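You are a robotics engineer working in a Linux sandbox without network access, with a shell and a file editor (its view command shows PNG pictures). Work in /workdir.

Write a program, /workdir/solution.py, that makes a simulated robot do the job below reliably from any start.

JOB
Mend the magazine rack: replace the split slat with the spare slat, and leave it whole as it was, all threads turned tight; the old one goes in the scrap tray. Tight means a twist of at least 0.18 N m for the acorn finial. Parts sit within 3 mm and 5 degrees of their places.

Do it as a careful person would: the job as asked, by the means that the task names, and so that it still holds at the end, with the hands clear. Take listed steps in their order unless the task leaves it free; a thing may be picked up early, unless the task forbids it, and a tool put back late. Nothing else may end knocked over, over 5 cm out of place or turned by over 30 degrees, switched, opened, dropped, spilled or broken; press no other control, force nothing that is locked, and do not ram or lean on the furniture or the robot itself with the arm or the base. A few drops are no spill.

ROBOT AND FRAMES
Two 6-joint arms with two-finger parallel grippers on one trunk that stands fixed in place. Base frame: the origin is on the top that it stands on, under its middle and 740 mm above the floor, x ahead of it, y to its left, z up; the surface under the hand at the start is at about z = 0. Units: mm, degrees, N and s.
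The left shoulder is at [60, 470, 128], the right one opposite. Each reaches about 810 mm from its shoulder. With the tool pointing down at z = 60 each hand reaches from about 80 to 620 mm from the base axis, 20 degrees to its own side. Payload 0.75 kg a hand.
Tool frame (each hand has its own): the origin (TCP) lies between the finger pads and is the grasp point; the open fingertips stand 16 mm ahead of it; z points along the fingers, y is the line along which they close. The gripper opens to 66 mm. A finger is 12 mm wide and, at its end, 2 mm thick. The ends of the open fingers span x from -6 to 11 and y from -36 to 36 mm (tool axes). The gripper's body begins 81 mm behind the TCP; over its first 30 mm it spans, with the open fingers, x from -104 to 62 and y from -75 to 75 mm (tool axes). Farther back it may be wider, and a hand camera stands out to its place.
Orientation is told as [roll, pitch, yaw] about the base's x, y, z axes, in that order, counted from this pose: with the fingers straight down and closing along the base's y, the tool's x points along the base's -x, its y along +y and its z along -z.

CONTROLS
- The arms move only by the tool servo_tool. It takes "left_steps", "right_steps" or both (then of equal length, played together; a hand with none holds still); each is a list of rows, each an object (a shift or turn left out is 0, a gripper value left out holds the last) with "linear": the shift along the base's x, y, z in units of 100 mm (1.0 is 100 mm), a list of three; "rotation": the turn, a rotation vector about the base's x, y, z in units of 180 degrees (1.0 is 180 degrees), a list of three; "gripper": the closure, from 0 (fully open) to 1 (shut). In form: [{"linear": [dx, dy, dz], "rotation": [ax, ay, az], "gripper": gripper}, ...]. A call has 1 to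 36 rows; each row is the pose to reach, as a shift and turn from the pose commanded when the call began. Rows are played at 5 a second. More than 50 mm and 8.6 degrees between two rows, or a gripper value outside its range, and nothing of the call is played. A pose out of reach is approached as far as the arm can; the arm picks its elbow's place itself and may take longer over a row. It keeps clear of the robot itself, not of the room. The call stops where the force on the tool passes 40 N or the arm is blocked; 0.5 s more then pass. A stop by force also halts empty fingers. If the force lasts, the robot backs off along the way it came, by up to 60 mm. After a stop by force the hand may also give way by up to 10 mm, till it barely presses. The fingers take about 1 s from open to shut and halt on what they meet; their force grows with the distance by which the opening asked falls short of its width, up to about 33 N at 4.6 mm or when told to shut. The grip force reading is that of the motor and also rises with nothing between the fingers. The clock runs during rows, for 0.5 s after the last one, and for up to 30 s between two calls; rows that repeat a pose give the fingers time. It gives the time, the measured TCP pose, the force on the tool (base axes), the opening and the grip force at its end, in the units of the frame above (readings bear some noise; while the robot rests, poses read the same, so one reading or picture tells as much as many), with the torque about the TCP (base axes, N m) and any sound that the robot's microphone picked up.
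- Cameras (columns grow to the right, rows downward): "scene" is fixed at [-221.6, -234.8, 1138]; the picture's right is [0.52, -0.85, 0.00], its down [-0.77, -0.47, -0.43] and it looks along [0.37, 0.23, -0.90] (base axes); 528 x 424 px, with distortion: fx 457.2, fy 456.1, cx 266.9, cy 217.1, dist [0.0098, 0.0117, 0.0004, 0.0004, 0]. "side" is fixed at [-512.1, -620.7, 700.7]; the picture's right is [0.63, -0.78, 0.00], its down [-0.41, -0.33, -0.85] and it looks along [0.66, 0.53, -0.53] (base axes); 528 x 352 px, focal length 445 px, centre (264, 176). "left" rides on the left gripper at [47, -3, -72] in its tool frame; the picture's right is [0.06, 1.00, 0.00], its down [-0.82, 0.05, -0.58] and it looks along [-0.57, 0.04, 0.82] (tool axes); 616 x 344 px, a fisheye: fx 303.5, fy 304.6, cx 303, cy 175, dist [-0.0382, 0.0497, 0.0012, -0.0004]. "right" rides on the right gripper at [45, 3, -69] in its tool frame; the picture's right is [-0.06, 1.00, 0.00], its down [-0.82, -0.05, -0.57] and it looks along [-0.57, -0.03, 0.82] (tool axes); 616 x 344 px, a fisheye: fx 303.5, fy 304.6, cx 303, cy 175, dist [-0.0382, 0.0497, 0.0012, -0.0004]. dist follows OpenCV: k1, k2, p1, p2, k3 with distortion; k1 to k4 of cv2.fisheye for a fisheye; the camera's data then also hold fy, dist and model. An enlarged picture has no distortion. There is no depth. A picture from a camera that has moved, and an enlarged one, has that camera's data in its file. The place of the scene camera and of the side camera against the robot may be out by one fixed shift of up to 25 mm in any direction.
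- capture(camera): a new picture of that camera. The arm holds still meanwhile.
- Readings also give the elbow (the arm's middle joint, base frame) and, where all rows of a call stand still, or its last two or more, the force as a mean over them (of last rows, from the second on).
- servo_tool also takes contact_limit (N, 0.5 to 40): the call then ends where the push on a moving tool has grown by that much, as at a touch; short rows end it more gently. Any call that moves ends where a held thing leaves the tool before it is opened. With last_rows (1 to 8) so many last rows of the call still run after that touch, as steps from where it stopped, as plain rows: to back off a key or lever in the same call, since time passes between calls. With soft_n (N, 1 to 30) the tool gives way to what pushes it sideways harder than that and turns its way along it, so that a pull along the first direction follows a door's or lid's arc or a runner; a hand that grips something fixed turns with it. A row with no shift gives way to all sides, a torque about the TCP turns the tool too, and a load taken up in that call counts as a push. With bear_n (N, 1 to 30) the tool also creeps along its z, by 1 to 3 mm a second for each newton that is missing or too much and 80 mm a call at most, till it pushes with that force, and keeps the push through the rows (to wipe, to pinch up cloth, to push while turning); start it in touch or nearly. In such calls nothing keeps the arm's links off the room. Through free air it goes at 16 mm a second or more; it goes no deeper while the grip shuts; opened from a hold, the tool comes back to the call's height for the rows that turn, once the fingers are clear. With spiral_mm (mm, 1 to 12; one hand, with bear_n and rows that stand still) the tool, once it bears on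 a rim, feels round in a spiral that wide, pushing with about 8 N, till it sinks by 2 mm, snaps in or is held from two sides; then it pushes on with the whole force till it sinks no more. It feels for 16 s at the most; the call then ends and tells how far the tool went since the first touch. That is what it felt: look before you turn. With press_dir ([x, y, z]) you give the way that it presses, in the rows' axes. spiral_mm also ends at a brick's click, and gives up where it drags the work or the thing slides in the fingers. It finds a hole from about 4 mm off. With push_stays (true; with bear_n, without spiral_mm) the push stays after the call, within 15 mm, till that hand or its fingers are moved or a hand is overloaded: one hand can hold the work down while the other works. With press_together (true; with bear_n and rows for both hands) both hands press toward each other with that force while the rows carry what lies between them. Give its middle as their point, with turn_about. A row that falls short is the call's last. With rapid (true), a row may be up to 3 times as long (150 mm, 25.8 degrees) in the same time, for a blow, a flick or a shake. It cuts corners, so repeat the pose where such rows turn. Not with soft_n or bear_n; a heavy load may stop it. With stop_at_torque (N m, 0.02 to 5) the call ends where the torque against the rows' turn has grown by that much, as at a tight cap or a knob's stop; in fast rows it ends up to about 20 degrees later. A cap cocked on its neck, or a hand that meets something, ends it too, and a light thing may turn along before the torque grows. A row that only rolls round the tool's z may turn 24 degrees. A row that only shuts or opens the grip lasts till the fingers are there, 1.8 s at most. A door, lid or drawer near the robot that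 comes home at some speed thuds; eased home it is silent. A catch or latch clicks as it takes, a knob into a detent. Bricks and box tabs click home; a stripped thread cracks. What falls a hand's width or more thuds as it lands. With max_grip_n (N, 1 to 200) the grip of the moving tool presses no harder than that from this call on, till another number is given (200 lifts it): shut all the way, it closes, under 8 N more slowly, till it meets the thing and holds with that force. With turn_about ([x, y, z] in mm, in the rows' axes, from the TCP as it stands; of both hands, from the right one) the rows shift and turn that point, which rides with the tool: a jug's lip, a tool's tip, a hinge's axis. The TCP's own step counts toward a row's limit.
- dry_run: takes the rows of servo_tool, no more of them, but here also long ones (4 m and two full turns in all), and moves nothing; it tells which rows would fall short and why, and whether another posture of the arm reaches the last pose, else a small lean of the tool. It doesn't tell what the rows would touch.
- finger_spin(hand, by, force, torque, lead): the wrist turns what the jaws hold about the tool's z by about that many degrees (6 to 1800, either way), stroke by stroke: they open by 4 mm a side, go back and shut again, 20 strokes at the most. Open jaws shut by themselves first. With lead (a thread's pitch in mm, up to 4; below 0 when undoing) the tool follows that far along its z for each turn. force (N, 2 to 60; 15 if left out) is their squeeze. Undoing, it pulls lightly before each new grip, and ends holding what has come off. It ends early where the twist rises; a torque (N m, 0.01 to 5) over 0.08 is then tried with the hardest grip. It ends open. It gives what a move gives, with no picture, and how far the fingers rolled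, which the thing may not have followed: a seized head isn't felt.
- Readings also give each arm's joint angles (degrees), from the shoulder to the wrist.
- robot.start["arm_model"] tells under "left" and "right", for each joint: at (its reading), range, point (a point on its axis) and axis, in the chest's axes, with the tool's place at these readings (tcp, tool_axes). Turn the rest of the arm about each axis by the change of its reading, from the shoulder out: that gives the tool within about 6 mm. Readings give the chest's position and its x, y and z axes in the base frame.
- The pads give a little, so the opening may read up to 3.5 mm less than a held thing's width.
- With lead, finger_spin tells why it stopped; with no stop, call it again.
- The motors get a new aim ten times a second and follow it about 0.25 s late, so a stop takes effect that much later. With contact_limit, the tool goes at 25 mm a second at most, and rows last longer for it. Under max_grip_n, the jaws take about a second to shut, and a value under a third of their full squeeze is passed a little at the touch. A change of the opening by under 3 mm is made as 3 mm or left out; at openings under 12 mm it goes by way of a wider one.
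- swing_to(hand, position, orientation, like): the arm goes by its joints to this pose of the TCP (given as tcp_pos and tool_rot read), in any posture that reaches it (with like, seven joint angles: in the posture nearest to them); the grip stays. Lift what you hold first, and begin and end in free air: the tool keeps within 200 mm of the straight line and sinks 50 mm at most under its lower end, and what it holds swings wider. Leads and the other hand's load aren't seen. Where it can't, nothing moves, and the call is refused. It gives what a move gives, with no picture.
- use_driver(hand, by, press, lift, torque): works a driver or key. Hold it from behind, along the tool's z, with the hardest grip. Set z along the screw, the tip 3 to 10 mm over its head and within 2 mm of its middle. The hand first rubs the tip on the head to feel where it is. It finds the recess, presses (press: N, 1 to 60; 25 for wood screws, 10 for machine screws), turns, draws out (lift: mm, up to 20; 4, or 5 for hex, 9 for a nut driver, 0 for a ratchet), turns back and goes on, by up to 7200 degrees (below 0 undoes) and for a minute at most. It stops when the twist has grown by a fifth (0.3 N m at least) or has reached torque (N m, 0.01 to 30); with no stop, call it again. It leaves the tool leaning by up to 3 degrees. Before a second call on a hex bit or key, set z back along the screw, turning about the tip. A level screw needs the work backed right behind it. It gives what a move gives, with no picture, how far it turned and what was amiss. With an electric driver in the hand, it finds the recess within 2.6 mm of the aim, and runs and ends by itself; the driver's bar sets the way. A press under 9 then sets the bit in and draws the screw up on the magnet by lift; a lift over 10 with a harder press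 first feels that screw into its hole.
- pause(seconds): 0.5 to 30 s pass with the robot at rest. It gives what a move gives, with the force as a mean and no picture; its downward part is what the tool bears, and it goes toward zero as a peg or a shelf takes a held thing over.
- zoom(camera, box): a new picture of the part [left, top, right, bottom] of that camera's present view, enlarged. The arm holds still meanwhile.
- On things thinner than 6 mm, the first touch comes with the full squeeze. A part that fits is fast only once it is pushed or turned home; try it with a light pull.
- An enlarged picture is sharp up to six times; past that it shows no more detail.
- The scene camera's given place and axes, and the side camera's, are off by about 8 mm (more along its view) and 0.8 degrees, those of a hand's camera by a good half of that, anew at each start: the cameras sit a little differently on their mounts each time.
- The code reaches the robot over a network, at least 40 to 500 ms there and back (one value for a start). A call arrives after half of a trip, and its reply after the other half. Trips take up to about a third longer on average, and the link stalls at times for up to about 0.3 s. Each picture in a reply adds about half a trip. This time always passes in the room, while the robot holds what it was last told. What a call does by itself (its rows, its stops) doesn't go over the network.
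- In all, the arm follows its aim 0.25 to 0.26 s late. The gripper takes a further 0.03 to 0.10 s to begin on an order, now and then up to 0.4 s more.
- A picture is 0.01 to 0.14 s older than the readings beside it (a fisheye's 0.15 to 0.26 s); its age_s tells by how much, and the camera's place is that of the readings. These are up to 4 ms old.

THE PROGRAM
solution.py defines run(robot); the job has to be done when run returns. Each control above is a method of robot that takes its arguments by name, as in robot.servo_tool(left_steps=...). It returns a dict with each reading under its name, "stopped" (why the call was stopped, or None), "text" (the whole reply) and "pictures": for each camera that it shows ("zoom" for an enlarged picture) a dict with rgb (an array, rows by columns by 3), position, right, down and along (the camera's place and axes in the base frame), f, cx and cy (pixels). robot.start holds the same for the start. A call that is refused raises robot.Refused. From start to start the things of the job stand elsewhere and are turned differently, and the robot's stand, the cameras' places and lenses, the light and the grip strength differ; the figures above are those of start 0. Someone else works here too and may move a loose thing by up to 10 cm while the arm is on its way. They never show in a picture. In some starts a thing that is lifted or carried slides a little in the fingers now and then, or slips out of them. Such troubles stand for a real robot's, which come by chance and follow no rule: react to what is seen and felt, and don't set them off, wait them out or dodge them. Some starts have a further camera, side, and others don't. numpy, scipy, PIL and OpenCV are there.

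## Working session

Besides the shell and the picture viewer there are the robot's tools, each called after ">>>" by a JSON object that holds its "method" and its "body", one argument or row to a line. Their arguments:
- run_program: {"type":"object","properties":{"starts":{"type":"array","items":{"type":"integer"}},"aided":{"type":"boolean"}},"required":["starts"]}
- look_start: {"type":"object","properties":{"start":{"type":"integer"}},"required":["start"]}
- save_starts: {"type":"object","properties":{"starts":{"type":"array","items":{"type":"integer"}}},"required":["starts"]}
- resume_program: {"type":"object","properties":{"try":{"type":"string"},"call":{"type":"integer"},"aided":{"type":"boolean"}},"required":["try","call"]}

Start 0 reads:
clock: 0.0
left_tcp_pos: [301.6, 469.8, 364.1]
left_tool_rot: [0.1, 0.7, -0.2]
left_contact_force: [-0.1, -0.7, -0.3]
left_wrist_torque: [-0.02, 0.05, 0.02]
left_opening: 66.1
left_grip_force: 0.0
left_joint angles: [0.2, -16.1, 0.0, 80.2, -0.1, 116.6, -0.1]
left_elbow: [34.1, 470.1, 433.1]
right_tcp_pos: [271.9, -318.5, 367.1]
right_tool_rot: [-0.5, 0.4, -0.3]
right_contact_force: [0.5, -0.1, -1.0]
right_wrist_torque: [0.0, -0.02, 0.01]
right_opening: 66.1
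right_grip_force: 0.0
right_joint angles: [35.7, -12.3, 0.0, 76.0, -0.1, 117.0, 35.8]
right_elbow: [55.0, -473.1, 434.0]
chest position: [0.2, -0.1, 128.0]
chest axes: [[1.0, 0.0, 0.0], [0.0, 1.0, 0.0], [0.0, 0.0, 1.0]]
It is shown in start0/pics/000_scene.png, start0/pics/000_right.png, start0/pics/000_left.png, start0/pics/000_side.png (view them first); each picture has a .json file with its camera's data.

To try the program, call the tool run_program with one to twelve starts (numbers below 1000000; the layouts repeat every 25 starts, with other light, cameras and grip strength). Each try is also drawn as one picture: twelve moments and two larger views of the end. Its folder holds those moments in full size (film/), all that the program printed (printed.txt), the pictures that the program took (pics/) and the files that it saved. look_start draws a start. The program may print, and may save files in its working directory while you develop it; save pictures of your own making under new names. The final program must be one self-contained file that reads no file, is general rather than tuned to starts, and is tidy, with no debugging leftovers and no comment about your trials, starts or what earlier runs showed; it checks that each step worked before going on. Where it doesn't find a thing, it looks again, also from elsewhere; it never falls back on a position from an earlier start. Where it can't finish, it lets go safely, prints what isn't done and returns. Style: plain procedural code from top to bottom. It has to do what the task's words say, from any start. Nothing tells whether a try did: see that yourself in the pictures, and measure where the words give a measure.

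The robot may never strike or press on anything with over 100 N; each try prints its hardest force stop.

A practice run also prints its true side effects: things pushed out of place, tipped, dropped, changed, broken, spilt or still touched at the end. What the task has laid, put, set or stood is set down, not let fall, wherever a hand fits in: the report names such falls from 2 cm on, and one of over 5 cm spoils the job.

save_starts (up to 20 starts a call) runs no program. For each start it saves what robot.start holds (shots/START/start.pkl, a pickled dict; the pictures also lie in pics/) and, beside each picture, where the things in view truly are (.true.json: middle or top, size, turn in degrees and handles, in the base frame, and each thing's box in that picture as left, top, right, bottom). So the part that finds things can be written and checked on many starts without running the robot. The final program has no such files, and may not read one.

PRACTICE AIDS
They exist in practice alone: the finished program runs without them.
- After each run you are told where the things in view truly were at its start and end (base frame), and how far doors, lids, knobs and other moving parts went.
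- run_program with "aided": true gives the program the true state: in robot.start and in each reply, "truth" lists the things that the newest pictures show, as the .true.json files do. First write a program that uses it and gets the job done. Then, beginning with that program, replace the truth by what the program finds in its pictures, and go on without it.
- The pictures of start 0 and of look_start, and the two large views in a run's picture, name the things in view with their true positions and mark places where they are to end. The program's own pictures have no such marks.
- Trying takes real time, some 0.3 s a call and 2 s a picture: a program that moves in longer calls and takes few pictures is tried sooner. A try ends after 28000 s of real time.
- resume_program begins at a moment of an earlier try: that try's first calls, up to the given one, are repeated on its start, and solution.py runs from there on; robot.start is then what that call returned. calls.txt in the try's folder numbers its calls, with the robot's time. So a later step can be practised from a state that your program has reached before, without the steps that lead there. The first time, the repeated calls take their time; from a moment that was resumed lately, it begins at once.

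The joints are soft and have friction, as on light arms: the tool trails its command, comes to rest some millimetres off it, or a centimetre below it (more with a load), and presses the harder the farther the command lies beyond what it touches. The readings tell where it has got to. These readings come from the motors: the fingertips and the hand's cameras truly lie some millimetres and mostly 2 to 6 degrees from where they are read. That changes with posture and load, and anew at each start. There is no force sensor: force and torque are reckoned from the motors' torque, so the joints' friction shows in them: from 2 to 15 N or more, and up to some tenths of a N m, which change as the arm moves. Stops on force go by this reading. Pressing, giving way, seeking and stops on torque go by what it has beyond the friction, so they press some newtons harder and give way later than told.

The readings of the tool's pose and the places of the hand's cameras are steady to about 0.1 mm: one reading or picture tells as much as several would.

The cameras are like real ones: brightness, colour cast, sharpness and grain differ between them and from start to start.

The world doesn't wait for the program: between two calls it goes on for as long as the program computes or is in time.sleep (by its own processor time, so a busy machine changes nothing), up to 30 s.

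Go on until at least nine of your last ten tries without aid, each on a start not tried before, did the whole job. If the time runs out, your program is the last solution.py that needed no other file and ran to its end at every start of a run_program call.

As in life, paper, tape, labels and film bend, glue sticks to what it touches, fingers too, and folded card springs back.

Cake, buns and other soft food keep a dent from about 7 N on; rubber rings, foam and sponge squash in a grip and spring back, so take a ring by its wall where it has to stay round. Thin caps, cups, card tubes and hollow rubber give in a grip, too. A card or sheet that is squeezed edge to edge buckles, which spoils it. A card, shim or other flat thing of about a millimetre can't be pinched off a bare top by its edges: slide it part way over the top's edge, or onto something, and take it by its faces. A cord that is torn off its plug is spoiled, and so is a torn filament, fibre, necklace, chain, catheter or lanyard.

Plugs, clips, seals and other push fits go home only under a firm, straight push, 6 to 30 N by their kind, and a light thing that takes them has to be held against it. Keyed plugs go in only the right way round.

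```bash
cd /workdir; ls -laR . | head -60; cat start0/pics/*.json; nproc; free -g; python3 -V; pip list 2>/dev/null
```

```text
.:
total 16
drwxr-xr-x  4 agent agent 4096 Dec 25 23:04 .
drwxr-xr-x 22 root  root  4096 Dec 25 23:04 ..
drwxr-xr-x  2 agent agent 4096 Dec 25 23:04 pics
drwxr-xr-x  3 agent agent 4096 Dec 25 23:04 start0

./pics:
total 8
drwxr-xr-x 2 agent agent 4096 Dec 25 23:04 .
drwxr-xr-x 4 agent agent 4096 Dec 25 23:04 ..

./start0:
total 12
drwxr-xr-x 3 agent agent 4096 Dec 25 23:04 .
drwxr-xr-x 4 agent agent 4096 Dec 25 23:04 ..
drwxr-xr-x 2 agent agent 4096 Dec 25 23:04 pics

./start0/pics:
total 1244
drwxr-xr-x 2 agent agent   4096 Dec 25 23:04 .
drwxr-xr-x 3 agent agent   4096 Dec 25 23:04 ..
-rw-r--r-- 1 agent agent    272 Jan  1  1970 000_left.json
-rw-r--r-- 1 agent agent 259066 Jan  1  1970 000_left.png
-rw-r--r-- 1 agent agent    273 Jan  1  1970 000_right.json
-rw-r--r-- 1 agent agent 319488 Jan  1  1970 000_right.png
-rw-r--r-- 1 agent agent    273 Jan  1  1970 000_scene.json
-rw-r--r-- 1 agent agent 376265 Jan  1  1970 000_scene.png
-rw-r--r-- 1 agent agent    194 Jan  1  1970 000_side.json
-rw-r--r-- 1 agent agent 289309 Jan  1  1970 000_side.png
{"position": [254.4, 467.7, 436.4], "right": [-0.0582, 0.9983, 0.0033], "down": [0.8232, 0.0462, 0.5659], "along": [0.5648, 0.0356, -0.8244], "f": 303.5, "cx": 303.0, "cy": 175.0, "fy": 304.6, "dist": [-0.0382, 0.0497, 0.0012, -0.0004], "model": "fisheye", "age_s": 0.243}{"position": [226.8, -315.1, 435.5], "right": [0.0634, 0.998, -0.0086], "down": [0.8207, -0.0472, 0.5694], "along": [0.5679, -0.0432, -0.822], "f": 303.5, "cx": 303.0, "cy": 175.0, "fy": 304.6, "dist": [-0.0382, 0.0497, 0.0012, -0.0004], "model": "fisheye", "age_s": 0.205}{"position": [-221.6, -234.8, 1138.0], "right": [0.519, -0.8548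, 0.0], "down": [-0.7701, -0.4676, -0.4338], "along": [0.3708, 0.2252, -0.901], "f": 457.2, "cx": 266.9, "cy": 217.1, "fy": 456.1, "dist": [0.0098, 0.0117, 0.0004, 0.0004, 0], "model": "radial", "age_s": 0.058}{"position": [-512.1, -620.7, 700.7], "right": [0.626, -0.7798, 0.0], "down": [-0.412, -0.3307, -0.8491], "along": [0.6621, 0.5315, -0.5283], "f": 445.0, "cx": 264.0, "cy": 176.0, "age_s": 0.09}2
               total        used        free      shared  buff/cache   available
Mem:               3           0           3           0           0           3
Swap:              0           0           0
Python 3.13.15
```

View /workdir/start0/pics/000_scene.png

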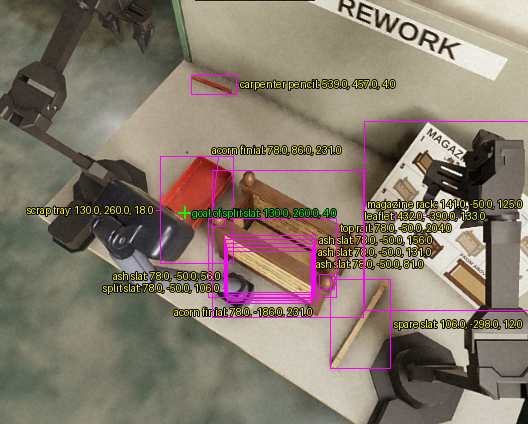

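View /workdir/start0/pics/000_side.png

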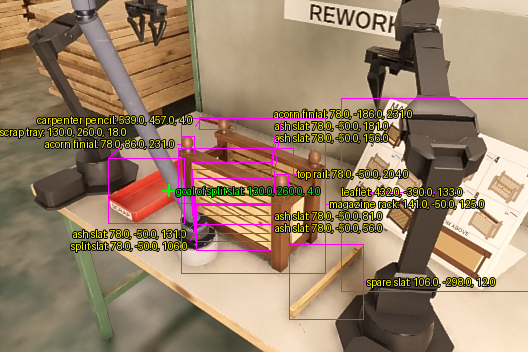

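View /workdir/start0/pics/000_left.png

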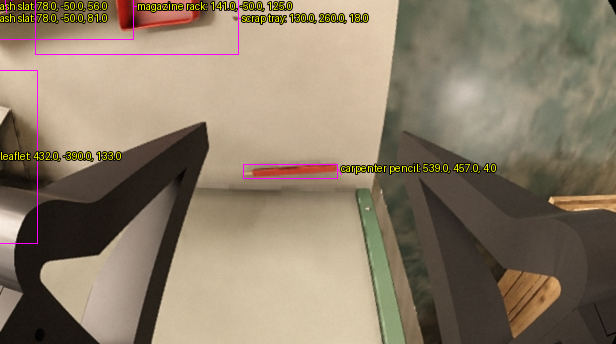

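View /workdir/start0/pics/000_right.png

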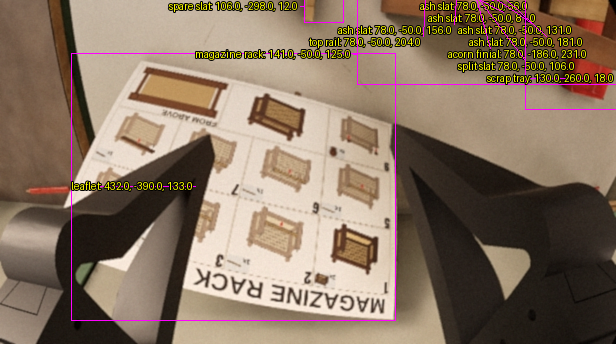

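>>> {"method": "save_starts", "body": {
  "starts": [0,1,2,3,4,5,6,7,8,9,10,11,12,13,14,15,16,17,18,19]
}}

```text
shots/0: start.pkl, pics/000_scene.true.json, pics/000_right.true.json, pics/000_left.true.json, pics/000_side.true.json
shots/1: start.pkl, pics/000_scene.true.json, pics/000_right.true.json, pics/000_left.true.json, pics/000_side.true.json
shots/2: start.pkl, pics/000_scene.true.json, pics/000_right.true.json, pics/000_left.true.json, pics/000_side.true.json
shots/3: start.pkl, pics/000_scene.true.json, pics/000_right.true.json, pics/000_left.true.json, pics/000_side.true.json
shots/4: start.pkl, pics/000_scene.true.json, pics/000_right.true.json, pics/000_left.true.json, pics/000_side.true.json
shots/5: start.pkl, pics/000_scene.true.json, pics/000_right.true.json, pics/000_left.true.json, pics/000_side.true.json
shots/6: start.pkl, pics/000_scene.true.json, pics/000_right.true.json, pics/000_left.true.json, pics/000_side.true.json
shots/7: start.pkl, pics/000_scene.true.json, pics/000_right.true.json, pics/000_left.true.json, pics/000_side.true.json
shots/8: start.pkl, pics/000_scene.true.json, pics/000_right.true.json, pics/000_left.true.json, pics/000_side.true.json
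shots/9: start.pkl, pics/000_scene.true.json, pics/000_right.true.json, pics/000_left.true.json, pics/000_side.true.json
shots/10: start.pkl, pics/000_scene.true.json, pics/000_right.true.json, pics/000_left.true.json, pics/000_side.true.json
shots/11: start.pkl, pics/000_scene.true.json, pics/000_right.true.json, pics/000_left.true.json, pics/000_side.true.json
shots/12: start.pkl, pics/000_scene.true.json, pics/000_right.true.json, pics/000_left.true.json, pics/000_side.true.json
shots/13: start.pkl, pics/000_scene.true.json, pics/000_right.true.json, pics/000_left.true.json, pics/000_side.true.json
shots/14: start.pkl, pics/000_scene.true.json, pics/000_right.true.json, pics/000_left.true.json, pics/000_side.true.json
shots/15: start.pkl, pics/000_scene.true.json, pics/000_right.true.json, pics/000_left.true.json, pics/000_side.true.json
shots/16: start.pkl, pics/000_scene.true.json, pics/000_right.true.json, pics/000_left.true.json, pics/000_side.true.json
shots/17: start.pkl, pics/000_scene.true.json, pics/000_right.true.json, pics/000_left.true.json, pics/000_side.true.json
shots/18: start.pkl, pics/000_scene.true.json, pics/000_right.true.json, pics/000_left.true.json, pics/000_side.true.json
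shots/19: start.pkl, pics/000_scene.true.json, pics/000_right.true.json, pics/000_left.true.json, pics/000_side.true.json
```

```bash
cd /workdir; ls -R shots | head -40; cat shots/0/pics/*scene*.true.json; python3 -c "import cv2, numpy, scipy, PIL; print(cv2.__version__, numpy.__version__, scipy.__version__, PIL.__version__)"; python3 -c "import matplotlib"; which gcc g++ cc
```

```text
shots:
0
1
10
11
12
13
14
15
16
17
18
19
2
3
4
5
6
7
8
9

shots/0:
pics
start.pkl

shots/0/pics:
000_left.json
000_left.png
000_left.true.json
000_right.json
000_right.png
000_right.true.json
000_scene.json
000_scene.png
000_scene.true.json
000_side.json
000_side.png
000_side.true.json

{"time_s": 0.0, "things": [{"name": "ash slat", "centre": [78.0, -50.0, 56.0], "size": [260.0, 12.0, 25.0], "yaw": -90.0, "tilt": 0, "foot_top_z": [44.0, 69.0], "box": [227, 251, 311, 303]}, {"name": "ash slat", "centre": [78.0, -50.0, 81.0], "size": [260.0, 12.0, 25.0], "yaw": -90.0, "tilt": 0, "foot_top_z": [69.0, 94.0], "box": [227, 247, 312, 300]}, {"name": "spare slat", "centre": [106.0, -298.0, 12.0], "size": [260.0, 12.0, 25.0], "yaw": -3.0, "tilt": 0, "foot_top_z": [0.0, 25.0], "box": [330, 279, 390, 368]}, {"name": "ash slat", "centre": [78.0, -50.0, 131.0], "size": [260.0, 12.0, 25.0], "yaw": -90.0, "tilt": 0, "foot_top_z": [119.0, 143.0], "box": [225, 239, 314, 294]}, {"name": "ash slat", "centre": [78.0, -50.0, 156.0], "size": [260.0, 12.0, 25.0], "yaw": -90.0, "tilt": 0, "foot_top_z": [143.0, 168.0], "box": [224, 235, 315, 292]}, {"name": "ash slat", "centre": [78.0, -50.0, 181.0], "size": [260.0, 12.0, 25.0], "yaw": -90.0, "tilt": 0, "foot_top_z": [168.0, 193.0]}, {"name": "top rail", "centre": [78.0, -50.0, 204.0], "size": [312.0, 32.0, 16.0], "yaw": -90.0, "tilt": 0, "foot_top_z": [196.0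, 212.0], "box": [208, 218, 336, 297]}, {"name": "acorn finial", "centre": [78.0, 86.0, 231.0], "size": [28.0, 28.0, 38.0], "yaw": -90.0, "tilt": 0, "foot_top_z": [212.0, 250.0], "box": [212, 211, 225, 226]}, {"name": "acorn finial", "centre": [78.0, -186.0, 231.0], "size": [28.0, 28.0, 38.0], "yaw": -90.0, "tilt": 0, "foot_top_z": [212.0, 250.0], "box": [319, 274, 334, 289]}, {"name": "split slat", "centre": [78.0, -50.0, 106.0], "size": [260.0, 12.0, 25.0], "yaw": -90.0, "tilt": 0, "foot_top_z": [94.0, 119.0], "box": [226, 243, 313, 298]}, {"name": "scrap", "top": [130.0, 260.0, 4.0], "size": [114.0, 304.0], "yaw": -90.0}, {"name": "leaflet", "centre": [432.0, -390.0, 133.0], "size": [420.0, 193.0, 265.0], "yaw": -105.0, "tilt": 0, "foot_top_z": [0.0, 265.0], "box": [364, 121, 538, 310]}, {"name": "magazine rack", "centre": [141.0, -50.0, 125.0], "size": [312.0, 154.0, 250.0], "yaw": -90.0, "tilt": 0, "foot_top_z": [0.0, 250.0], "box": [212, 170, 363, 317]}, {"name": "carpenter pencil", "centre": [539.0, 457.0, 4.0], "size": [145.0, 14.0, 7.0], "yaw": -84.0, "tilt": 0, "foot_top_z": [0.0, 7.0], "box": [191, 75, 236, 94]}, {"name": "scrap tray", "centre": [130.0, 260.0, 18.0], "size": [120.0, 310.0, 35.0], "yaw": -90.0, "tilt": 0, "foot_top_z": [0.0, 35.0], "box": [160, 156, 233, 263]}]}4.12.0 2.3.5 1.16.1 12.3.0Traceback (most recent call last):
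  File "<string>", line 1, in <module>
    import matplotlib
ModuleNotFoundError: No module named 'matplotlib'
which: no gcc in (/usr/local/sbin:/usr/local/bin:/usr/sbin:/usr/bin:/sbin:/bin)
which: no g++ in (/usr/local/sbin:/usr/local/bin:/usr/sbin:/usr/bin:/sbin:/bin)
which: no cc in (/usr/local/sbin:/usr/local/bin:/usr/sbin:/usr/bin:/sbin:/bin)
```

>>> {"method": "save_starts", "body": {
  "starts": [20,21,22,23,24,25,26,27,28,29,30,31,32,33,34,35,36,37,38,39]
}}

```text
shots/20: start.pkl, pics/000_scene.true.json, pics/000_right.true.json, pics/000_left.true.json, pics/000_side.true.json
shots/21: start.pkl, pics/000_scene.true.json, pics/000_right.true.json, pics/000_left.true.json, pics/000_side.true.json
shots/22: start.pkl, pics/000_scene.true.json, pics/000_right.true.json, pics/000_left.true.json, pics/000_side.true.json
shots/23: start.pkl, pics/000_scene.true.json, pics/000_right.true.json, pics/000_left.true.json, pics/000_side.true.json
shots/24: start.pkl, pics/000_scene.true.json, pics/000_right.true.json, pics/000_left.true.json, pics/000_side.true.json
shots/25: start.pkl, pics/000_scene.true.json, pics/000_right.true.json, pics/000_left.true.json, pics/000_side.true.json
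shots/26: start.pkl, pics/000_scene.true.json, pics/000_right.true.json, pics/000_left.true.json, pics/000_side.true.json
shots/27: start.pkl, pics/000_scene.true.json, pics/000_right.true.json, pics/000_left.true.json, pics/000_side.true.json
shots/28: start.pkl, pics/000_scene.true.json, pics/000_right.true.json, pics/000_left.true.json, pics/000_side.true.json
shots/29: start.pkl, pics/000_scene.true.json, pics/000_right.true.json, pics/000_left.true.json, pics/000_side.true.json
shots/30: start.pkl, pics/000_scene.true.json, pics/000_right.true.json, pics/000_left.true.json, pics/000_side.true.json
shots/31: start.pkl, pics/000_scene.true.json, pics/000_right.true.json, pics/000_left.true.json, pics/000_side.true.json
shots/32: start.pkl, pics/000_scene.true.json, pics/000_right.true.json, pics/000_left.true.json, pics/000_side.true.json
shots/33: start.pkl, pics/000_scene.true.json, pics/000_right.true.json, pics/000_left.true.json, pics/000_side.true.json
shots/34: start.pkl, pics/000_scene.true.json, pics/000_right.true.json, pics/000_left.true.json, pics/000_side.true.json
shots/35: start.pkl, pics/000_scene.true.json, pics/000_right.true.json, pics/000_left.true.json, pics/000_side.true.json
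shots/36: start.pkl, pics/000_scene.true.json, pics/000_right.true.json, pics/000_left.true.json, pics/000_side.true.json
shots/37: start.pkl, pics/000_scene.true.json, pics/000_right.true.json, pics/000_left.true.json, pics/000_side.true.json
shots/38: start.pkl, pics/000_scene.true.json, pics/000_right.true.json, pics/000_left.true.json, pics/000_side.true.json
shots/39: start.pkl, pics/000_scene.true.json, pics/000_right.true.json, pics/000_left.true.json, pics/000_side.true.json
```

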